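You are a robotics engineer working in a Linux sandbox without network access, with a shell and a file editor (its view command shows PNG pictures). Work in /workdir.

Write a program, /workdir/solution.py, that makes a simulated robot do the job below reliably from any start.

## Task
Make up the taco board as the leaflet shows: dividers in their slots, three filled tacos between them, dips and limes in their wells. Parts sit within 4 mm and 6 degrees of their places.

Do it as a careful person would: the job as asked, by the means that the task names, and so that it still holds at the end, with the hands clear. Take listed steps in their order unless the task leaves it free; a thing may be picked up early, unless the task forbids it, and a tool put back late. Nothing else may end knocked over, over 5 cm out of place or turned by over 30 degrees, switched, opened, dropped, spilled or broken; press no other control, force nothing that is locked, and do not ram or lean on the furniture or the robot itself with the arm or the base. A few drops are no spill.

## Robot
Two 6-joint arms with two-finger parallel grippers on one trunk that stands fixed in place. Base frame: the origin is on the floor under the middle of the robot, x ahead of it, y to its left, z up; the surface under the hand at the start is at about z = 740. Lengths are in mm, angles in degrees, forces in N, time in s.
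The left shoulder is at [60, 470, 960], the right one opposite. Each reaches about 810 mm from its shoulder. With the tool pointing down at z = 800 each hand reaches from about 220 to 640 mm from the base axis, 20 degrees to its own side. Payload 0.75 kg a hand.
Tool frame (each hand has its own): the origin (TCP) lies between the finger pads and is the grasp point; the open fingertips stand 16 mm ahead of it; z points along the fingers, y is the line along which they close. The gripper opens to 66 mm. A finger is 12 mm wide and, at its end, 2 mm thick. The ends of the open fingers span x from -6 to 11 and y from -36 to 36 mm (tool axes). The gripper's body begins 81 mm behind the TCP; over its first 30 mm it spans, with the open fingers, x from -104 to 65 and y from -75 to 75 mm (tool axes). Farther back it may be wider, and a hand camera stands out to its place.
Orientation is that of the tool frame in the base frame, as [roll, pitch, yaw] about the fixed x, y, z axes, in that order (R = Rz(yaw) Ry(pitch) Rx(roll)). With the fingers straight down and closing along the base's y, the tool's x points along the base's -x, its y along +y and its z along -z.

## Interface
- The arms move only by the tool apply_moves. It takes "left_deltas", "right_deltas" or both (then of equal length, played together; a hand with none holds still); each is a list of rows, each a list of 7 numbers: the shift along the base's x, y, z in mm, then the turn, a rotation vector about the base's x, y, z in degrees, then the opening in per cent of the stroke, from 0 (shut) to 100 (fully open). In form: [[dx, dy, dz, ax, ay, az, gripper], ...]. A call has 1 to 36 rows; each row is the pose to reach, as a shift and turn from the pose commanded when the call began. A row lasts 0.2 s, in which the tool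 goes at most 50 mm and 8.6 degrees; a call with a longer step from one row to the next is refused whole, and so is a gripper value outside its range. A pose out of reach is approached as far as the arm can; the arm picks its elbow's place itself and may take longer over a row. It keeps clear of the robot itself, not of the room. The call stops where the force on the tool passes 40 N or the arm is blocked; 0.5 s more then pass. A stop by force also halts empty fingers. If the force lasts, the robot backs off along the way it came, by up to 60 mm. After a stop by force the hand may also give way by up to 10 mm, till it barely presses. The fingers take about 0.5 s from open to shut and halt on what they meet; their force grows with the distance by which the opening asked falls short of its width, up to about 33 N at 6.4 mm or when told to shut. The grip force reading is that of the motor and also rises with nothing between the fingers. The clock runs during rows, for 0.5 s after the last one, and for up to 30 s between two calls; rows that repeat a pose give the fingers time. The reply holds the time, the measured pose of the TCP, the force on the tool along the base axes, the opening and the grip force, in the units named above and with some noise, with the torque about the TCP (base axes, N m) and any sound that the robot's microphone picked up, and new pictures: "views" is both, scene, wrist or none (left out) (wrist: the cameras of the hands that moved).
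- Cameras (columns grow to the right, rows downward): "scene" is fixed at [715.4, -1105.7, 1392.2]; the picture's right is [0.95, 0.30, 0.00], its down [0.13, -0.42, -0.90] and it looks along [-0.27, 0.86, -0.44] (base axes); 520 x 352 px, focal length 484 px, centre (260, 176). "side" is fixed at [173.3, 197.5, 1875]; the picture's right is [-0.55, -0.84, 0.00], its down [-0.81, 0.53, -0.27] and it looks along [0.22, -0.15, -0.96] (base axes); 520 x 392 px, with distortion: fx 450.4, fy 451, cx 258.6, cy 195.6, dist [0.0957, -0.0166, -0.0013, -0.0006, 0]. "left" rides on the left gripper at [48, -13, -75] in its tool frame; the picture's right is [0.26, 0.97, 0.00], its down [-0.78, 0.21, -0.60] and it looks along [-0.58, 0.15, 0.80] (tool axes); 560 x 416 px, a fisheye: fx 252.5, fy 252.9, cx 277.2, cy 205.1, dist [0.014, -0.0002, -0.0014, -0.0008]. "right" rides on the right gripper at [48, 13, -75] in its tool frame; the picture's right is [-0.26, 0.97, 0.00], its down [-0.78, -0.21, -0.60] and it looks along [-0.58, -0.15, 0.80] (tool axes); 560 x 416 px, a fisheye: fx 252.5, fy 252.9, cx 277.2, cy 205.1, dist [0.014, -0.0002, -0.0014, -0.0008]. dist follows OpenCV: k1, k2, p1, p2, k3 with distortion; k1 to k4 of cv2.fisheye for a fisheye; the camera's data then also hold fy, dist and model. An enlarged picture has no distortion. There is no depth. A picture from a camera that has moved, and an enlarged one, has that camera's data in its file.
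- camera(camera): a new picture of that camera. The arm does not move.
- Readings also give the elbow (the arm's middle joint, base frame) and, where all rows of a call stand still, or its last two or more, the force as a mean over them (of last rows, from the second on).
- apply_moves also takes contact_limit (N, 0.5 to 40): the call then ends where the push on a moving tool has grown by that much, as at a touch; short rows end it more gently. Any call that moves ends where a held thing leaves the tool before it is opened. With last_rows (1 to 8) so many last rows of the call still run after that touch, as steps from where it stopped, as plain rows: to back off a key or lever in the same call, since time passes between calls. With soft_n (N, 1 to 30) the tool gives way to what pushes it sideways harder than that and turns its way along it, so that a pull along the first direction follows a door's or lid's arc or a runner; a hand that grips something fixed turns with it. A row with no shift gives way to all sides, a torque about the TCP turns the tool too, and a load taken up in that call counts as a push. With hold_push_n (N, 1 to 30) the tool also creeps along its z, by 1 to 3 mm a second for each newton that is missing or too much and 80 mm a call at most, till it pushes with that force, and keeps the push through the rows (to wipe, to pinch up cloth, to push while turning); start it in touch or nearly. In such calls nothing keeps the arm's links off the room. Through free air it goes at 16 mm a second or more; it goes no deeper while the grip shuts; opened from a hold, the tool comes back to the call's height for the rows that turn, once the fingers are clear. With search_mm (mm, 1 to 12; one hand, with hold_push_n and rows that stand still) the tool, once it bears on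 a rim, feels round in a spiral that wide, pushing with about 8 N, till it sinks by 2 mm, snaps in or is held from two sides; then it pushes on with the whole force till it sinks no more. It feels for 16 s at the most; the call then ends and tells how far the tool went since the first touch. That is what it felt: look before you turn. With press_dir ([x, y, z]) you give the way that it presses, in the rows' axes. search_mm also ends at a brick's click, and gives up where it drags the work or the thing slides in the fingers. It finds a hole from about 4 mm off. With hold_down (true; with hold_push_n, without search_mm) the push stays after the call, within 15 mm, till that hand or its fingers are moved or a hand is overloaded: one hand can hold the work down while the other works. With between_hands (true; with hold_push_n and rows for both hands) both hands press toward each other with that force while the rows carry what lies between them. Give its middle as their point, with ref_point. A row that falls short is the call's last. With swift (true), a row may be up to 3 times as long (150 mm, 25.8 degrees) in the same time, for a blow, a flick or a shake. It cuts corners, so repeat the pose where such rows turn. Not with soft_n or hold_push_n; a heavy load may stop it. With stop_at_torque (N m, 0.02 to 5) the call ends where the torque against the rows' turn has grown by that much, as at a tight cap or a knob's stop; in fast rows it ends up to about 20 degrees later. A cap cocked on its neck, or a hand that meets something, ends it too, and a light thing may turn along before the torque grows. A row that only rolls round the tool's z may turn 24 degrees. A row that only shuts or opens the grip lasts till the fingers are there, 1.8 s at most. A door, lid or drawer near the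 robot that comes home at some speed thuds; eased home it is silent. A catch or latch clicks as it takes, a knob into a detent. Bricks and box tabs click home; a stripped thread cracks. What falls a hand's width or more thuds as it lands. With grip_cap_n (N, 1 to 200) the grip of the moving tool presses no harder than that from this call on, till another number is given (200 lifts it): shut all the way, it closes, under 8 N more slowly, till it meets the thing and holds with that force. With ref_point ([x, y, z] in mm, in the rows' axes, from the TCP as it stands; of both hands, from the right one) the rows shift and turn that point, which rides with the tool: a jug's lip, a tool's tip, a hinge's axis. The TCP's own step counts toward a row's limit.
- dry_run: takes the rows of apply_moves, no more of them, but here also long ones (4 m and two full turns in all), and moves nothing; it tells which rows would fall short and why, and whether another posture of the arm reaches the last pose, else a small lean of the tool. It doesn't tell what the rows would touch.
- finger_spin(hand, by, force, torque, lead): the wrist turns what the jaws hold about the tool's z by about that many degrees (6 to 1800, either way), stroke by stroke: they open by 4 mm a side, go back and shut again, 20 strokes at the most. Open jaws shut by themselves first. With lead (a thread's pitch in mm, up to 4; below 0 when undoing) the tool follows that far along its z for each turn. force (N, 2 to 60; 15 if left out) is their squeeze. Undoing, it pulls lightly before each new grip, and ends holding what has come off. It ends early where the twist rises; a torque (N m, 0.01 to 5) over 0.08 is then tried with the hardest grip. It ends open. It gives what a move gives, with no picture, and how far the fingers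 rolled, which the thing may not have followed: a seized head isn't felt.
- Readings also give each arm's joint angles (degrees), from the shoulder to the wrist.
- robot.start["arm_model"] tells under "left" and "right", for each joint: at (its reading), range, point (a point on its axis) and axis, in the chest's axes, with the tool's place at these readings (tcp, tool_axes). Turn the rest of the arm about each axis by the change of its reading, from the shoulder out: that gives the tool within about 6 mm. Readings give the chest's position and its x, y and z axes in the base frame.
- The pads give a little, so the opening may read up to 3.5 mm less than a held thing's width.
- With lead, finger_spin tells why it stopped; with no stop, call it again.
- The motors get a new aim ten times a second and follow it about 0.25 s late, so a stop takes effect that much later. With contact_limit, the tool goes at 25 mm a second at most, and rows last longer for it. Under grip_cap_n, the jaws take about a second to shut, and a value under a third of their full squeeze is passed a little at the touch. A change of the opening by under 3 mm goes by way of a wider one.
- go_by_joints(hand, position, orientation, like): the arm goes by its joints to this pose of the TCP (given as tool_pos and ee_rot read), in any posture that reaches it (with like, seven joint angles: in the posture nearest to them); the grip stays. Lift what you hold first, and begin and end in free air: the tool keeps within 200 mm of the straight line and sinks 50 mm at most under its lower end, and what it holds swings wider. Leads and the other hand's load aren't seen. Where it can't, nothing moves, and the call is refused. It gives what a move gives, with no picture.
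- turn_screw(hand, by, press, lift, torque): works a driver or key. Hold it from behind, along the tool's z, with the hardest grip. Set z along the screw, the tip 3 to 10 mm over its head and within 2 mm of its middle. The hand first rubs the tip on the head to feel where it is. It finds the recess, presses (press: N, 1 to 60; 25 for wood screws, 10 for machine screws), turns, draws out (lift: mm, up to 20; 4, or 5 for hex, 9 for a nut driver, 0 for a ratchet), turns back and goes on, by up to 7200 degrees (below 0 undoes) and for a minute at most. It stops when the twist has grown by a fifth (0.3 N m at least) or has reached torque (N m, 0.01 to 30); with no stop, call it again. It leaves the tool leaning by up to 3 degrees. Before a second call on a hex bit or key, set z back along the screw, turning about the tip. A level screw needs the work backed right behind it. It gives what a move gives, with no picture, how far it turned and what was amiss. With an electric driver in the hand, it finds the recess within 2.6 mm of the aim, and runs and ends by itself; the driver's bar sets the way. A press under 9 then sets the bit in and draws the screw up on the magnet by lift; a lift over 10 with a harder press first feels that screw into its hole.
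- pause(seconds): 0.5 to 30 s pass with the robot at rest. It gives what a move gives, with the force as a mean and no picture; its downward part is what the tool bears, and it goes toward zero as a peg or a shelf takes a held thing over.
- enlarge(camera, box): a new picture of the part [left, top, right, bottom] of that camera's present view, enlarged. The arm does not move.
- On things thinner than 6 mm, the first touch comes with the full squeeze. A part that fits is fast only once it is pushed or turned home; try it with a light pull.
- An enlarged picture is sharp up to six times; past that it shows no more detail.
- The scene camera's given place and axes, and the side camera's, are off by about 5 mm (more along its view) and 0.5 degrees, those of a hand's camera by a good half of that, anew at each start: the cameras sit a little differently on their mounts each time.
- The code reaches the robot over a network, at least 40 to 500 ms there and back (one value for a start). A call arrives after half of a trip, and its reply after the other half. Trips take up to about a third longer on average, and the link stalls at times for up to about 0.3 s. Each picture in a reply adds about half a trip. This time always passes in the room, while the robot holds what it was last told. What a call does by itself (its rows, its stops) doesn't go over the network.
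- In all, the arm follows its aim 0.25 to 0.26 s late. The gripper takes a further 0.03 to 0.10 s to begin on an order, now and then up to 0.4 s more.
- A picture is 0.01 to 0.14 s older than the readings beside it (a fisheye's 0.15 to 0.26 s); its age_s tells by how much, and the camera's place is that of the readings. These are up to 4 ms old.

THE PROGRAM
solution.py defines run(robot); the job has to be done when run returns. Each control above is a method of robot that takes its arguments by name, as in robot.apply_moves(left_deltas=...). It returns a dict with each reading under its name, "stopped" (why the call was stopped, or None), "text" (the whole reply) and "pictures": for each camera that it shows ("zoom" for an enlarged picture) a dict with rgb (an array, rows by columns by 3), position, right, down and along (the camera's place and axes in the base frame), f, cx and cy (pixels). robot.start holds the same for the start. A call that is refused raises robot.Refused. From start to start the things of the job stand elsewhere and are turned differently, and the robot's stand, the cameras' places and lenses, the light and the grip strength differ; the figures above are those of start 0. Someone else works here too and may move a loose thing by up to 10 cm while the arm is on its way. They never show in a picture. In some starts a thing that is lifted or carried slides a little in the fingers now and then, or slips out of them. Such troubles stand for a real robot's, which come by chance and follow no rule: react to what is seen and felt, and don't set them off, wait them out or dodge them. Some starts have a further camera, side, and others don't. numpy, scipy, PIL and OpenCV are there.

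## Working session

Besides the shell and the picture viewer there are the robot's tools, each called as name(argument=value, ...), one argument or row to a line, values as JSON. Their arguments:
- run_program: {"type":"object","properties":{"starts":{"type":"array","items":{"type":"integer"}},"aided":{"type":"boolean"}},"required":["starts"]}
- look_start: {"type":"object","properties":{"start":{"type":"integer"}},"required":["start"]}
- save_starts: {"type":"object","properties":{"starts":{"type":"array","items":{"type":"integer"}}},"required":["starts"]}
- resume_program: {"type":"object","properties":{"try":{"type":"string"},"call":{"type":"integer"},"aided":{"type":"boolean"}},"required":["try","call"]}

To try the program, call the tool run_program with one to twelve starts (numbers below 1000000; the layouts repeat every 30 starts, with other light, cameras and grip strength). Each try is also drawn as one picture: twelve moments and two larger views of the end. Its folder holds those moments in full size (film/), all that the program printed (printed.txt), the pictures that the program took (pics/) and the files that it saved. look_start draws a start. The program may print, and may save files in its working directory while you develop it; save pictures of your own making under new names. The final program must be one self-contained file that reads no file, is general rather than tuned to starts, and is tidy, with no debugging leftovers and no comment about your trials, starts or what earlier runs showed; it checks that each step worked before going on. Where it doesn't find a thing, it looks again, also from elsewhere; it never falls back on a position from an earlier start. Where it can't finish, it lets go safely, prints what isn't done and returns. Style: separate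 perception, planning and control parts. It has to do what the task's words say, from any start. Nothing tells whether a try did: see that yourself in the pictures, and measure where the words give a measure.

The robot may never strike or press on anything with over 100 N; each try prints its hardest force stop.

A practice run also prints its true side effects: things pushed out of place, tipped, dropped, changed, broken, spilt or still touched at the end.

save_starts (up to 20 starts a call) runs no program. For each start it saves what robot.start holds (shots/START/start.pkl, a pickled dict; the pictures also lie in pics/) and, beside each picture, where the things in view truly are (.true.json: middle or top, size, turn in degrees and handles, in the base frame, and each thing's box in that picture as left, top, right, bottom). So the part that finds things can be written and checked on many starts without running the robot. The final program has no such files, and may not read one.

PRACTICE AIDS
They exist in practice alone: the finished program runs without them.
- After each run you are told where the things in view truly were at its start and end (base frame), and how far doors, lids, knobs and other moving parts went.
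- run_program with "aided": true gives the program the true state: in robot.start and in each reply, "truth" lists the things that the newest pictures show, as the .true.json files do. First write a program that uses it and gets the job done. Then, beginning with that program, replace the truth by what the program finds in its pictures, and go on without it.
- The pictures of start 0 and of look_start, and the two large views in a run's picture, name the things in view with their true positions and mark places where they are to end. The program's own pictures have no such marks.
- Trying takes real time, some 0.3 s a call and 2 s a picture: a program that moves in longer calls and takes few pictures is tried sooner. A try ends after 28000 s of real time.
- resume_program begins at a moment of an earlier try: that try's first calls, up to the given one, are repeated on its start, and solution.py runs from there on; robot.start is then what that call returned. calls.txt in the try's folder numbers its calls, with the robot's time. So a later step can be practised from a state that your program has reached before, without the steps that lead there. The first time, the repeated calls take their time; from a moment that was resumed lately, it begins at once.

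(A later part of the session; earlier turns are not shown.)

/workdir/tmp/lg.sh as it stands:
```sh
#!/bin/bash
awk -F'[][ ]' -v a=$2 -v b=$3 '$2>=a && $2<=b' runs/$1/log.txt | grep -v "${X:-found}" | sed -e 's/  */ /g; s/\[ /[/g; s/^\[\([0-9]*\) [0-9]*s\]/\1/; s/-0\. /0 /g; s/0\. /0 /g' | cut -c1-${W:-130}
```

```bash
cd /workdir; wc -l src/*; cat src/g_job.py; cat src/d_scene.py
```

```text
    93 src/a_geometry.py
   209 src/b_things.py
    86 src/c_arm.py
   357 src/d_perception.py
   468 src/d_scene.py
   536 src/e_planning.py
   147 src/f_control.py
   277 src/f_hand.py
   191 src/g_job.py
    70 src/z_dev.py
  2434 total


# =============================================================================
# The job
# =============================================================================

class Job:
    """Finds the things, fills the places in the leaflet's order, and mends what goes wrong."""

    MOVES_PER_PLACE, SURVEYS_PER_PLACE, REWORKS_PER_PLACE = 24, 3, 3
    CLOSE_VIEWS = [(0, 60, 1220, 30), (22, 130, 1120, 110), (0, 230, 1090, 20), (-12, 130, 1120, -70), (0, 0, 1120, -110)]
    LOOKS_OVER = [(-10, 70, 1180, -30), (0, 20, 1180, 25), (10, 90, 1200, 90)]
    SURVEY = {"left": [(290, 60, 30), (620, 130, 25), (520, 330, 15), (540, 560, -10), (330, 600, -20), (310, 330, 20)],
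              "right": [(290, -80, 30), (500, -150, 25), (720, -230, 15), (520, -400, 5), (320, -400, 10)]}

    def __init__(self, robot):
        self.scene = Scene(leaflet_steps())
        self.arms = [ArmModel(side, robot.start) for side in ("right", "left")]
        self.planner = Planner(self.arms, self.scene)
        self.hands = {arm: Hand(robot, arm, self.scene) for arm in self.arms}
        self.abroad = list(self.arms)
        self.reworks, self.false_starts = Counter(), 0
        self.survey_angles = itertools.cycle((0, -14, 12))

    def park(self, but=None):
        for arm in list(self.abroad):
            if arm is not but:
                self.hands[arm].travel(shift(330, 470 * arm.sign, 960), look=False)
                self.abroad.remove(arm)

    def use(self, arm):
        """This arm's hand, with the other arm out of its way."""
        self.park(but=arm)
        self.abroad = [arm]
        return self.hands[arm]

    def survey(self):
        aside = next(self.survey_angles)
        return [self.use(arm).travel(vantage(arm, np.array([x, y, TABLE]), aside, spin=spin))
                for arm in self.arms for x, y, spin in self.SURVEY[arm.side]]

    def nearest_arm(self, point):
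        return min(self.arms, key=lambda arm: norm(point - arm.shoulder) - 100 * (arm in self.abroad))

    def look_over(self, point):
        arm = self.nearest_arm(point)
        return [self.use(arm).travel(vantage(arm, point, *how)) for how in self.LOOKS_OVER]

    def get_bearings(self):
        """Calibrate the arms on the board and find the things; False if the board can't be made out."""
        for _ in range(3):
            views = self.survey()
            for guess in likely_poses(BOARD, views, 1):
                close = [self.use(arm).travel(vantage(arm, origin(guess) + [0, 0, BOARD_TOP], *how))
                         for arm in self.arms[::-1] for how in self.CLOSE_VIEWS]
                board = calibrate(self.arms, close)
                if board is not None:
                    note("calibrated", origin(board), heading(board))  #DEV
                    for view in views + close:
                        view.refresh()
                    self.scene.set_board(board)
                    self.scene.take_stock(views + close, 0.6)
                    if self.scene.unaccounted():
                        self.scene.recover(self.survey(), 0.55, fallen=True)
                    return True
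        return False

    def seek(self, point, last_view, fallen):
        """Look for a lost part over where it was last, then all over the table, and see what it has hit."""
        views = [last_view] + self.look_over(np.append(point[:2], TABLE))
        self.scene.forget_moved(point, views)
        self.scene.recover(views, 0.66, fallen)
        if self.scene.unaccounted():
            self.take_stock()
        if any(norm(part.middle[:2] - point[:2]) < 120 for part in self.scene.placed.values()):
            self.review()

    def take_stock(self):
        views = self.survey()
        self.scene.take_stock(views, 0.9)
        self.scene.recover(views, 0.62, fallen=True)

    def advance(self, move, place):
        """Make one move toward filling a place; after a setback, find out how things stand."""
        hand, part, start, scene = self.use(move.arm), move.part, move.part.pose, self.scene
        false_starts, self.false_starts = self.false_starts, 0
        note_move(move)  #DEV
        try:
            hand.perform(move, place)
        except Setback as setback:
            print(f"Looking again: {setback}.")
            if isinstance(setback, BoardAstray):
                scene.find_board(self.look_over(scene.board.middle))
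            if isinstance(setback, Shifted):
                self.false_starts = false_starts + 1
                if self.false_starts % 3 == 0 and part in scene.loose:
                    scene.loose.remove(part)
            harmless = self.false_starts == 1
            if not harmless:
                part.failures.append(start @ move.grasp)
            if part not in scene.loose:
                way = origin(part.pose) - origin(start)
                self.seek(origin(part.pose) - unit(way) * min(norm(way) / 2, 60), hand.view,
                          fallen=not harmless or part.kind in TOPPLED or tilt(start) > 5)

    def fill(self, place):
        """Work on a place till a part sits in it, or an earlier one has to be set right first.

        Each near miss widens the play a little, toward what the task allows.
        """
        scene, surveys = self.scene, 0
        play = 3.3 if place.sunk else 2.4 if place.kind in FILLINGS else 3.0 if scene.layers(place) else 2.2
        for _ in range(self.MOVES_PER_PLACE):
            save_state(self)  #DEV
            move = self.planner.next_move(place)
            try:
                if move:
                    self.advance(move, place)
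                elif surveys < self.SURVEYS_PER_PLACE:
                    print(f"Looking again: no {place.kind.name} is in sight and in reach.")
                    surveys, play = surveys + 1, LAST_PLAY
                    self.take_stock()
                else:
                    return
            except Setback as setback:
                print(f"Starting over: {setback}.")
            if place not in scene.due() or not scene.shell_sits(place, 5.0) and self.may_rework(scene.shell_at(place)):
                return
            for part in scene.loose:
                if part.kind is place.kind and norm(scene.error(part, place)[:2]) < 15: note("  RESULT", part.kind.name, scene.error(part, place), *[scene.error(layer, own) for own, layer in scene.layers(place).items()])  #DEV
                if scene.sits(part, place, play) and (play == LAST_PLAY or scene.layers_sit(place, max(play, 3.1))):
                    scene.accept(part, place)
                    return
                if scene.sits(part, place, 20):
                    play = min(play + 0.3, LAST_PLAY)

    def may_rework(self, place):
        return self.reworks[place] < self.REWORKS_PER_PLACE

    def rework(self, place):
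        print(f"Looking again: a {place.kind.name} is no longer in its place.")
        self.reworks[place] += 1
        self.scene.reopen(place)

    def make_up(self):
        """Fill the open places step by step; False if a step can't be completed."""
        scene, failed = self.scene, []
        while due := scene.due():
            place = next((place for place in due if place not in failed), None)
            if place is None:
                return False
            self.fill(place)
            if not scene.shell_sits(place, 3.1) and self.may_rework(scene.shell_at(place)):
                self.rework(scene.shell_at(place))
            elif place in scene.due():
                failed.append(place)
        return True

    def review(self):
        """Look over the board, and closely at any part that seems amiss; False if one is."""
        scene = self.scene
        views = self.look_over(scene.board.middle)
        for place, part in list(scene.placed.items()):
            if part.kind in (MEAT, CHEESE):
                continue
            if not any(scene.confirm(place, view) for view in best_views(views, part.kind, part.pose, scene.things(part), 2)):
                arm = self.nearest_arm(part.middle)
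                close = self.use(arm).travel(vantage(arm, part.middle, 0, 20, 1110))
                if not scene.confirm(place, close) and self.may_rework(place):
                    self.rework(place)
            note("  REVIEW", part.kind.name, scene.error(part, place))  #DEV
        return len(scene.placed) == len(scene.places)

    def run(self):
        try:
            if self.get_bearings():
                while self.make_up() and not self.review():
                    pass
        except (Setback, ArithmeticError, LookupError, ValueError, StopIteration) as trouble:
            print(f"Giving up: {trouble}.")
            import traceback; note(traceback.format_exc())  #DEV
        with suppress(Setback):
            self.park()
        scene = self.scene
        undone = [place.kind.name for place in scene.places
                  if place not in scene.placed or not scene.sits(scene.placed[place], place, TOLERANCE)]
        print("Not in place: " + ", ".join(undone) + "." if undone else "The taco board is made up.")


def run(robot):
    Job(robot).run()


def sight_board(view, guesses, others=()):
    """The board in a view whose camera may be far from where it is thought to be, or None."""
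    for guess in guesses:
        for span in (0.0, 20.0):
            start = search([view], BOARD, guess, others, [span, span, 0, 0, 0, span / 3.5])
            match = fit(view, BOARD, start, others, [20, 20, 10, 3, 3, 5], reaches=(10, 8, 6, 4, 3, 2, 2))
            if match.support > 0.41 and match.share > 0.25:
                return match
    return None


def board_guesses(views):
    for pose in likely_poses(BOARD, views, 2):
        yield from (pose, pose @ turn(Z, 180))


def adjust(arms, sightings, board):
    """Find the arms' errors and the level board's pose that explain all sightings of the board."""
    count = len(ERROR_SPREAD)
    groups = []
    for index, arm in enumerate(arms):
        own = [(view.joints, seen, weight) for view, (seen, weight) in sightings.items() if view.arm is arm]
        if own:
            groups.append((arm, slice(index * count, (index + 1) * count), *map(np.array, zip(*own))))

    def board_at(values):
        return board @ shift(*100 * values[-3:-1]) @ turn(Z, 30 * values[-1])

    def misfits(values):
        parts = [values]
        for arm, own, joints, seen, weights in groups:
            steps = step_between(board_at(values), arm.camera(joints, values[own] * ERROR_SPREAD) @ seen)
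            parts.append((weights @ steps[..., None]).ravel())
        return np.concatenate(parts)

    values = np.concatenate([arm.errors / ERROR_SPREAD for arm in arms] + [np.zeros(3)])
    for loss in ("linear", "soft_l1"):
        values = least_squares(misfits, values, loss=loss, f_scale=2.0, ftol=1e-3).x
    for arm, own, *_ in groups:
        arm.errors = values[own] * ERROR_SPREAD
    return board_at(values)


def calibrate(arms, views):
    """Calibrate the arms and their cameras' colours on the board; returns its pose, or None if the views disagree."""
    board, sightings = None, {}
    for view in views + views:
        if view in sightings:
            continue
        view.refresh()
        match = sight_board(view, itertools.chain([] if board is None else [board], board_guesses([view])))
        if match:
            doubt = 2 * inv(match.information + 1e-3 * np.eye(6)) + np.diag([0.3, 0.3, 0.3, 0.15, 0.15, 0.1]) ** 2
            sightings[view] = inv(view.camera) @ match.pose, inv(np.linalg.cholesky(doubt))
            board = adjust(arms, sightings, level(match.pose, TABLE) if board is None else board)
    for view in views:
        view.refresh()
    strays = [norm(origin(view.camera @ seen) - origin(board)) for view, (seen, _) in sightings.items()]
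    note("calibration", np.array(strays))  #DEV
    if min(sum(view.arm is arm for view in sightings) for arm in arms) < 4 or max(strays) > 5:
        for arm in arms:
            arm.errors = np.zeros(len(ERROR_SPREAD))
        return None
    top = apply(board, grid(np.arange(-100, 101, 10), np.arange(-150, 151, 10), [BOARD_TOP]))
    for arm in arms:
        colours = [sample(view.rgb, view.project(top))[view.shows(top)] for view in sightings if view.arm is arm]
        gains = BOARD_COLOUR / np.median(np.vstack(colours), 0)
        arm.balance = gains / gains.mean()
    return board


def best_views(views, kind, pose, others, most):
    """The views that show most of a thing at this pose, nearest and steepest first."""
    corners = apply(pose, kind.shape.points[::5])

    def merit(view):
        sight = view.eye - origin(pose)
        return view.shows(corners, others).mean() ** 3 * unit(sight)[Z] ** 2 * 300 / norm(sight)

    merits = {view: merit(view) for view in views}
    ranked = sorted(views, key=merits.get, reverse=True)[:most]
    return [view for view in ranked if merits[view] > max(0.02, 0.25 * merits[ranked[0]])]


def home_in(view, kind, pose, others, height_spread):
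    """Fit a standing thing, searching on from each result till it stays."""
    reach, spin = max(8.0, kind.shape.radius / 4), 1.0 if kind.period else 1e-3
    for _ in range(5):
        start = search([view], kind, pose, others, [reach, 7, 0, 0, 0, 7 * bool(kind.period)])
        match = fit(view, kind, start, others, [8, 8, height_spread, 0.1, 0.1, 7 * spin], pose, (5.0, 3.5, 2.5, 2.0))
        if abs(step_between(pose, match.pose)[[X, Y, 5]]).max() < 3.5:
            break
        pose = at_height(match.pose, origin(pose)[Z])
    return match


def gauge(view, kind, pose, others):
    """Fit a standing thing at any height, as an arm knows its own only to some millimetres."""
    start = search([view], kind, pose, others, [4, 4, 8, 0, 0, 0])
    return fit(view, kind, start, others, [8, 8, 4, 0.1, 0.1, 7 if kind.period else 1e-2], pose, (4.0, 2.5, 2.0, 2.0))


def rated(kind, pose, views, others):
    """How well the views, on average, show the thing at about this pose."""
    matches = [fit(view, kind, pose, others, [2, 2, 1.5, 0.3, 0.3, 1.5 if kind.period else 1e-3]) for view in views]
    means = np.mean([(match.share, match.support, match.colour, match.inside, match.weakest) for match in matches], 0)
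    return Match(pose, sum(match.information for match in matches), *means)


def examine(kind, pose, views, others):
    """Fit a standing thing in the best view, and rate it by that view and the next best."""
    views = best_views(views, kind, pose, others, 3)
    return rated(kind, home_in(views[0], kind, pose, others, 1.5).pose, views, others) if views else Match(pose)


def triangulate(kind, pose, views, others):
    """Fit a part that may lie tilted and at any height, in several views at once."""
    for span in (14, 10, 6):
< truncated lines 324-411 >
... 900, 25), np.arange(-700, 850, 25), yaws).T
    poses = shift(x, y, TABLE) @ turn(Z, yaw)
    scores = frame_scores(kind, frame, poses, views, 22.0)
    things = []
    while len(things) < count and scores.max() > 0.25:
        pose = poses[scores.argmax()]
        scores[norm(origin(poses) - origin(pose), axis=1) < 1.5 * kind.shape.radius] = 0
        for span, margin in ((30, 12.0), (14, 6.0), (6, 3.5)):
            x, y, yaw = grid(*[np.linspace(-span, span, 7)] * 3).T
            near = pose @ shift(x, y) @ turn(Z, yaw / 3)
            pose = near[frame_scores(kind, frame, near, views, margin).argmax()]
        things.append(Thing(kind, pose))
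    return things


# How much nearer each kind looks than it is, as light colours spread into dark ones.
LOOMING = {SHELL: -1.0, MEAT: 1.8, CHEESE: 1.8, TOMATO: 0.5, AVOCADO: 0.5, LIME: -1.0, SALSA: 1.2, CREAM: 1.2}

ROBOT_BODY = [Thing(BEAM, shift(z=TABLE))] + [Thing(ARM_FOOT, shift(60.0, y, TABLE)) for y in (470.0, -470.0)]


def find_furniture(views):
    bins = find_frames(BINS, BIN_RIM, (0,), 2, views)
    walls = [Thing(WALL, shift(0, origin(row.pose)[Y] + 100, TABLE)) for row in bins if origin(row.pose)[Y] > 0]
    return (find_frames(TRAY, prism(rectangle(*TRAY.shape.size[:2]), TRAY.shape.size[Z]), (0, 90), 2, views)
            + find_frames(LEAFLET, SHEET, (-12, 0, 12), 1, views) + bins + walls + ROBOT_BODY)


class Scene:
    """What is known to stand on the table, kept up to date from the views."""

    def __init__(self, steps):
        self.steps, self.places = steps, [place for step in steps for place in step]
        self.board = self.board_home = None
        self.furniture, self.loose, self.placed = list(ROBOT_BODY), [], {}
        self.bare, self.failures = np.zeros((0, 3)), defaultdict(list)

    def things(self, *without):
        return [thing for thing in [self.board, *self.furniture, *self.loose, *self.placed.values()]
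                if thing and thing not in without]

    def due(self):
        """The open places of the first step that isn't complete."""
        return next(filter(None, ([place for place in step if place not in self.placed] for step in self.steps)), [])

    def shell_at(self, place):
        """The place of the shell that holds a filling's place, or None."""
        return next((other for other in self.placed if other.kind is SHELL and place.kind in FILLINGS
                     and origin(other.pose)[Y] == origin(place.pose)[Y]), None)

    def layers(self, place):
        """The places and parts of the fillings that lie in the same taco as this place."""
        return {other: part for other, part in self.placed.items()
                if other.kind in FILLINGS and np.array_equal(origin(other.pose)[:2], origin(place.pose)[:2])}

    def contents(self, shell):
        """The fillings that lie in a shell, in their places or not."""
        return [part for part in self.things() if part.kind in FILLINGS and part.top < shell.top and overlap(part, shell) > 0.7]

    def goal(self, place):
        """The pose for a place; a filling goes half the way with its shell."""
        shell = self.shell_at(place)
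        x, y, _, yaw = self.error(self.placed[shell], shell) / 2 if shell else np.zeros(4)
        return self.board.pose @ place.pose @ shift(x, y) @ turn(Z, yaw)

    def accept(self, part, place):
        self.loose.remove(part)
        self.placed[place] = part

    def reopen(self, place):
        self.loose.append(self.placed.pop(place))

    def unaccounted(self):
        """The kinds of the parts that are still needed but whose poses aren't known."""
        needed = Counter(place.kind for place in self.places if place not in self.placed)
        return list((needed - Counter(part.kind.upright for part in self.loose)).elements())

    def error(self, part, place):
        """The step from a place to a part, less any turn that leaves the part the same."""
        step, period = step_between(self.goal(place), part.pose), part.kind.period
        return np.append(step[:3], wrap(heading(part.pose) - heading(self.goal(place)), period) if period else 0)

    def sits(self, part, place, play):
        x, y, z, yaw = self.error(part, place)
        return part.kind is place.kind and np.hypot(x, y) < play and abs(z) < 3 and abs(yaw) < 2 + play

    def shell_sits(self, place, play):
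        shell = self.shell_at(place)
        return not shell or self.sits(self.placed[shell], shell, play)

    def layers_sit(self, place, play):
        return all(self.sits(layer, own, play) for own, layer in self.layers(place).items())

    def set_board(self, pose):
        self.board, self.board_home = Thing(BOARD, pose), pose

    def take_stock(self, views, least):
        """Find the furniture and the loose parts anew, all but those that nearly sit in a place."""
        self.furniture = find_furniture(views)
        self.loose = [part for part in self.loose if any(self.sits(part, place, 8) for place in self.places)]
        self.recover(views, least)
        self.bare = bare_table(views, [thing for thing in self.things() if thing.kind in FLOORS] + self.loose)

    def recover(self, views, least, fallen=False):
        """Find missing parts: fillings that lie where they belong, then anything that stands on the table."""
        for place in self.due():
            if place.kind in self.unaccounted() and self.shell_at(place):
                match = examine(place.kind, self.goal(place), views, self.things())
                part = Thing(place.kind, level(match.pose, origin(self.goal(place))[Z]))
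                if match.support + 0.7 * match.inside > 0.7 and all(overlap(part, other) < 0.2 for other in self.loose):
                    self.loose.append(part)
        self.loose += detect(self.unaccounted(), views, self.things(), least, fallen)
        for part in self.loose:
            part.failures = self.failures[part.kind]

    def locate(self, part, view, held=()):
        """Bring a standing part's pose up to date; False if the view doesn't show it near there."""
        others = self.things(part) + list(held)
        if tilt(part.pose) > 5:
            leaning = triangulate(part.kind, part.pose, [view], others)
            if leaning.share > 0.6 and leaning.support > max(home_in(view, part.kind, part.pose, others, 0.5).support + 0.04, 0.4):
                part.pose = leaning.pose
        match = home_in(view, part.kind, part.pose, others, 0.5)
        if match.quality < 0.7 and self._stands_alone(part, part.pose):
            for x, y in ((0, 18), (0, -18), (25, 0), (-25, 0)):
                rival = home_in(view, part.kind, part.pose @ shift(x, y), others, 0.5)
                if rival.quality > match.quality + 0.1 and self._stands_alone(part, rival.pose):
                    match = rival
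        if match.support < 0.36 and (rival := gauge(view, part.kind, match.pose, others)).support > match.support + 0.12:
            match = rival
        sketch("locate", view, part.kind, part.pose, match, others)  #DEV
        unmoved = norm(origin(match.pose) - origin(part.pose)) < 4.5
        seen = match.convincing or part.kind.shape is CUP and unmoved and match.support > 0.22  # in shadow a cup is faint
        if seen:
            part.pose = at_height(match.pose, origin(part.pose)[Z])
        return seen

    def as_seen(self, part, view, leeway):
        """A part's pose for the hand to go by: if it stands alone, at the height that the view shows, within the leeway."""
        if self._stands_alone(part, part.pose):
            match = gauge(view, part.kind, part.pose, self.things(part))
            seen = shift(z=-LOOMING.get(part.kind, 0.0)) @ match.pose
            step = origin(seen) - origin(part.pose)
            note("   gauged", step, match.support)  #DEV
            if match.convincing and match.share > 0.5 and norm(step) < 11 and abs(step[Z]) < leeway:
                return seen
        return part.pose

    def _stands_alone(self, part, pose):
        return all(overlap(Thing(part.kind, pose), other) < 0.2
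                   for other in [*self.loose, *self.placed.values()] if other is not part)

    def forget_moved(self, point, views):
        """Forget the loose parts near a point that the views don't show as they were."""
        for part in [part for part in self.loose if norm(part.middle[:2] - point[:2]) < 150]:
            others = self.things(part)
            telling = best_views(views, part.kind, part.pose, others, 3)
            if telling and rated(part.kind, part.pose, telling, others).support < 0.33:
                self.loose.remove(part)

    def track_around(self, part, view):
        """Bring up to date the poses of the loose parts, and of any tray's rim, near a part."""
        for other in self.loose:
            if 0 < norm(other.middle - part.middle) < part.kind.shape.radius + other.kind.shape.radius + 30:
                match = home_in(view, other.kind, other.pose, self.things(other), 1.5)
                sketch("near", view, other.kind, other.pose, match, self.things(other))  #DEV
                if match.share > 0.7 and match.support > 0.4 and self._stands_alone(other, match.pose):
                    other.pose = at_height(match.pose, origin(other.pose)[Z])
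        for tray in (thing for thing in self.furniture if thing.kind is TRAY):
            beyond = (abs(origin(inv(tray.pose) @ part.pose)[:2]) - TRAY.shape.size[:2] / 2).max()
            if abs(beyond) < part.kind.shape.radius + 30:
                others = self.things(tray)
                start = search([view], TRAY_RIM, tray.pose, others, [14, 14, 0, 0, 0, 4])
                match = fit(view, TRAY_RIM, start, others, [8, 8, 0.3, 0.05, 0.05, 3], tray.pose, (6.0, 4.0, 2.5))
                sketch("tray", view, TRAY, tray.pose, match, others)  #DEV
                if match.support > 0.45:
                    tray.pose = level(match.pose, TABLE)

    def check_seat(self, part, view):
        """See whether a part thought to be down in its hole rests on the rim instead, at one side or all round."""
        kind, others = part.kind, self.things(part)
        slope = np.degrees(WELL_DEPTH / kind.shape.size[X])
        perches = [shift(z=WELL_DEPTH)] + [turn(Z, yaw) @ shift(1.5, 0, WELL_DEPTH / 2) @ turn(Y, -slope) @ turn(Z, -yaw)
                                           for yaw in range(0, 360, kind.period or 60)]
        seated, *perched = [fit(view, kind, part.pose @ change, others, [3, 3, 0.5, 0.3, 0.3, 2 if kind.period else 1e-3],
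                                reaches=(7.0, 4.0, 2.5, 2.0)) for change in [np.eye(4)] + perches]
        best = max(perched, key=lambda match: match.support)
        note("  seat", seated.support, np.array([match.support for match in perched]) * 100)  #DEV
        if best.support > seated.support + 0.08:
            part.pose = best.pose

    def locate_held(self, part, view):
        """Bring the pose of a part in the fingers up to date, as it may have slid; a slice is squeezed narrower."""
        kind, spin = part.kind, 1.0 if part.kind.period else 1e-3
        if kind.shape is SLICE:
            kind = replace(kind, shape=Shape(SLICE.corners * [1, min((view.opening + 0.5) / SLICE.size[Y], 1), 1]))
        firm = fit(view, kind, part.pose, [], [2.0, 0.8, 0.5, 0.3, 0.4, 1.0 * spin], reaches=(5.0, 3.5, 2.5, 2.5))
        starts = [search([view], kind, part.pose, [], [8, 0, 6, 0, pitch, 0]) for pitch in (0, 10)]
        slid = max((fit(view, kind, start, [], [6, 1, 6, 0.5, 7, 3 * spin], part.pose, (8.0, 5.0, 3.5, 2.5))
                    for start in starts), key=lambda match: match.support)
        match = slid if slid.support > firm.support + 0.07 else firm
        sketch("held" + ("-slid" if match is slid else ""), view, kind, part.pose, match, [])  #DEV
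        if match.support > 0.25:
            part.pose = match.pose
        return match.support > 0.25

    def track_board(self, view, held=()):
        """Bring the pose of the board, and of all that is placed on it, up to date."""
        others = self.things(self.board) + list(held)
        match = fit(view, BOARD, self.board.pose, others, [1.0, 1.0, 0.6, 0.1, 0.1, 0.25], self.board_home, (5.0, 3.5, 2.5))
        if match.support < 0.36:
            start = search([view], BOARD, self.board.pose, others, [9, 9, 6, 0, 0, 0])
            rival = fit(view, BOARD, start, others, [2.0, 2.0, 1.5, 0.2, 0.2, 0.5], reaches=(5.0, 3.5, 2.5))
            if rival.support > max(match.support + 0.12, 0.36):
                match = rival
        sketch("board", view, BOARD, self.board_home, match, others)  #DEV
        if match.support > 0.26:
            self._move_board(match.pose)
            self.board_home = level(nudged(self.board_home, 0.3 * step_between(self.board_home, match.pose)), TABLE)
        return match.support > 0.26

    def track_place(self, place, view, held=()):
        """Track the board, and for a filling its shell, which may hide the board; False if neither shows."""
        seen = self.track_board(view, held)
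        if shell := self.placed.get(self.shell_at(place)):
            before, contents = shell.pose, self.layers(place).values()
            located = self.locate(shell, view, held)
            if norm(origin(shell.pose) - origin(before)) < 6:
                return seen or located
            for part in contents:
                part.pose = shell.pose @ inv(before) @ part.pose
        return seen

    def track_layers(self, place, view):
        """Track the fillings that lie half hidden under the one of this place."""
        for part in self.layers(place).values():
            others, lengthwise = self.things(part), 0.5 if part.kind is MEAT else 3.0  # the meat's ends hardly show
            start = search([view], part.kind, part.pose, others, [1.5 * lengthwise, 4, 0, 0, 0, 3])
            match = fit(view, part.kind, start, others, [lengthwise, 3, 0.4, 0.1, 0.1, 2], part.pose, (3.5, 2.5, 2.0))
            sketch("layer", view, part.kind, part.pose, match, others)  #DEV
            if match.support > 0.35 and match.share > 0.25:
                part.pose = at_height(match.pose, origin(part.pose)[Z])

    def confirm(self, place, view):
        """Whether the view shows the place's part within the task's bounds."""
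        part = self.placed[place]
        return self.track_board(view) and self.locate(part, view) and self.sits(part, place, LAST_PLAY)

    def find_board(self, views):
        """Find the board anew, as it may have been moved."""
        for view in views:
            match = sight_board(view, itertools.chain([self.board.pose], board_guesses(views)), self.things(self.board))
            if match:
                self.board_home = level(match.pose, TABLE)
                self._move_board(self.board_home)
                return

    def _move_board(self, pose):
        change = pose @ inv(self.board.pose)
        for thing in [self.board, *self.placed.values()]:
            thing.pose = change @ thing.pose
```

```bash
cd /workdir; X='settle\|tray' W=170 tmp/lg.sh '040_*336' 112 150
```

```text
112 opened 35.6 [1. 0.4 0 ]
113 #73 locate meat [0.6 -0.1 0.4 0 0 0 ] 0.36 0.71 1.0
114 move meat left carry-final 2.71 39.0 [449.9 15.3 764.8] [481.4 253.8 767.8] [0 0 -8.] [0.8 0 5.4]
115 #74 near cheese [3.8 -0.8 1.2 0 0 -0.1] 0.62 0.81 0.75
115 #76 locate meat [4. -1.7 0.1 0 0 0 ] 0.46 0.39 1.0
115 gauged [-1.4 -0.2 -0.1] 0.53
117 #77 locate meat [1. 0.6 0.1 0 0 0.7] 0.39 0.51 1.0
117 gauged [-0.1 -0.1 -1.5] 0.43
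118 at grasp [0.5 0.9 -0.2] [0 0 -0.1]
119 gripped 24.4 [0.4 -0.5 -1.3]
120 !! stopped in row 22 (left hand): the held thing left the tool; the commanded pose is now the measured one
121 opened 4.0 [0 -0.2 0 ]
122 PRINT Looking again: the meat slipped out of the fingers.
129 #78 board board [0.3 -0.5 0.3 0 0 -0.2] 0.71 0.18 0.45
129 #79 locate divider [-0.7 0 0 0 0 0.4] 0.79 0.35 0.36
129 REVIEW divider [-0.4 -0.4 0.3 0 ]
129 #80 board board [0.2 -0.4 0.3 0 0 -0.2] 0.71 0.18 0.45
129 #81 locate divider [-1.5 0.1 0 0 0 1. ] 0.78 0.34 0.47
129 REVIEW divider [-0.9 0.1 0.1 0.3]
129 #82 board board [0 -0.4 0 0 0 0 ] 0.7 0.13 0.44
129 #83 locate divider [0.2 5.9 0 0 0 1.7] 0.48 0.1 0.55
129 #84 board board [-0.2 -0.6 -0.5 0 0 0.1] 0.69 0.24 0.43
129 #85 locate divider [0 6.1 0 0 0 3.5] 0.33 0.24 0.59
130 #86 board board [-0.5 0.3 0.5 0 0 0.1] 0.65 0.12 0.27
130 #87 locate divider [0.4 -0.5 0 0 0 -3. ] 0.32 0.24 0.58
130 PRINT Looking again: a divider is no longer in its place.
130 REVIEW divider [0.4 10.4 -0.1 3.1]
130 #88 board board [0.2 -0.2 0 0 0 -0.1] 0.67 0.13 0.47
130 #89 locate divider [0.4 -6. 0 0 0 0.2] 0.66 0.35 0.35
130 #90 board board [0.3 0.1 0.3 0 0 -0.1] 0.69 0.18 0.47
130 #91 locate divider [-0.6 0.3 0 0 0 -0.2] 0.88 0.39 0.37
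131 #92 board board [1.2 0.1 0.5 0 0 0.2] 0.74 0.39 0.29
131 #93 locate divider [0.4 -0.3 -0.1 0 0 -0.4] 0.6 0.36 0.64
131 PRINT Looking again: a divider is no longer in its place.
131 REVIEW divider [0.1 -6. 0.3 -0.7]
131 #94 board board [-0.2 0 0.3 0 0 -0.1] 0.68 0.18 0.48
131 #95 locate shell [-0.9 0 -0.1 0 0 0.3] 0.68 0.87 1.0
131 REVIEW shell [-2.8 0 0.1 0.4]
131 #96 board board [-0.1 0 0.3 0 0 -0.1] 0.69 0.18 0.47
131 #97 locate shell [-1. 3.2 0 0 0 0.1] 0.62 0.87 1.0
131 #98 board board [-0.2 -0.2 0 0 0 0 ] 0.67 0.13 0.46
131 #99 locate shell [0.3 -0.5 0.3 0 0 -0.2] 0.7 0.89 1.0
131 REVIEW shell [-1.5 3.1 0 0 ]
131 #100 board board [-0.1 -0.1 0 0 0 0 ] 0.67 0.13 0.46
131 #101 locate shell [-2.8 3.9 0.1 0 0 6.3] 0.23 0.33 0.93
131 #102 board board [0 0.1 0.3 0 0 -0.1] 0.69 0.18 0.47
131 #103 locate shell [-7.7 14.8 0.1 0 0 15.4] 0.22 0.36 0.75
132 #104 board board [0.3 0.3 0.6 0 0 0.2] 0.64 0.21 0.3
132 #105 locate shell [-1.3 2.2 0.1 0 0 8.2] 0.19 0.33 0.89
132 PRINT Looking again: a shell is no longer in its place.
132 REVIEW shell [-7.2 13.6 -0.5 15.5]
132 move shell left carry 9.14 66.0 [476.4 130.8 764.1] [531.5 555.9 744. ] [18. 16. -36.] [4.9 4. 51.6]
133 #106 near meat [-6.1 -8.7 -0.4 0 0 -1.9] 0.18 0.0 0.43
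133 #107 near divider [0.6 0.4 -0.3 0 0 12.7] 0.25 0.18 0.27
133 #108 near divider [0 1.1 -0.7 0 0 0.5] 0.4 0.35 0.36
133 #109 locate shell [12. -1. 0 0 0 1.] 0.25 0.3 0.5
133 PRINT Looking again: the shell is not where it was expected.
149 found lime [380.9 -397. 740 ] -0.0 0.0 1.28
149 found tomato slice [276.9 229.9 740 ] -162.43 0.0 1.25
149 found cheese [426.5 -189.3 744. ] -0.36 0.0 1.25
149 found tomato slice [325.7 -186.4 744. ] 0.63 0.0 1.22
149 found cheese [426.4 -132.8 744. ] -0.3 0.0 1.21
149 found avocado slice [265.9 77.2 740 ] 71.23 0.0 1.19
149 found cheese [425.7 -76.5 744. ] -0.33 0.0 1.15
149 found meat [544.7 -133. 744. ] -0.48 0.0 1.14
149 found salsa dip [465.5 -280.2 744. ] -0.0 0.0 1.13
149 found lime [360.8 -276.8 744. ] 0.0 0.0 1.11
149 found meat [544.3 -76.6 744. ] -0.85 0.0 1.09
149 found cream dip [710.1 -172.1 740 ] -0.0 0.0 0.92
149 fallen upended meat [517.6 -31.2 746.1] 15.43 0.21 0.0 flat 0.21
149 fallen upended meat [517.6 -31.2 746.1] 15.44 0.22 0.0 flat 0.21
149 fallen lying divider [252.2 -273.8 740.7] 0.0 0.0 0.0 flat 0.53
149 fallen lying divider [245.9 430.5 758.5] 3.68 0.37 0.28 flat 0.41
149 fallen lying divider [246.2 -80.7 766.2] 7.5 0.32 0.32 flat 0.56
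149 fallen divider [238.5 206.8 740 ] 0.0 0.0 0.0 flat 0.61
149 fallen divider [238.6 235.3 740 ] 0.0 0.0 0.0 flat 0.62
149 fallen divider [240.7 -270.7 740.1] 0.0 0.0 0.0 flat 0.57
149 fallen divider [240.8 -300.6 740 ] 0.0 0.0 0.0 flat 0.56
149 fallen divider [240.7 -245.9 740.1] 0.0 0.0 0.0 flat 0.58
149 fallen divider [238.5 198.8 740 ] 0.0 0.0 0.0 flat 0.58
149 fallen divider [238.7 245.2 740.1] 0.0 0.0 0.0 flat 0.59
149 fallen meat on its side [499.5 108.4 770.3] 30.66 0.45 0.4 flat 0.41
149 fallen meat on its side [499.6 108.4 770.3] 30.63 0.45 0.4 flat 0.6
149 fallen upended divider [239. 219.2 740.1] 0.01 0.0 0.0 flat 0.6
149 fallen upended divider [242.5 -283.7 739.9] 0.01 0.0 0.0 flat 0.52
149 fallen upended divider [238.9 210.5 740.1] 0.01 0.0 0.0 flat 0.61
149 fallen upended divider [239. 233.3 740.1] 0.0 0.0 0.0 flat 0.57
149 fallen upended divider [239. 245.4 740.1] 0.0 0.0 0.0 flat 0.62
149 fallen shell [568. -433. 748.] 0.0 0.0 0.0 flat 0.0
149 fallen shell [496. 220.3 794.3] 15.31 0.21 0.16 flat 0.29
149 fallen meat [498.1 118.9 780 ] 30.61 0.36 0.32 flat 0.87
149 fallen meat [504. 105.8 765.7] 26.31 0.37 0.33 flat 0.63
149 found meat [502.1 115.9 764. ] 1.13 0.0 0.87
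```

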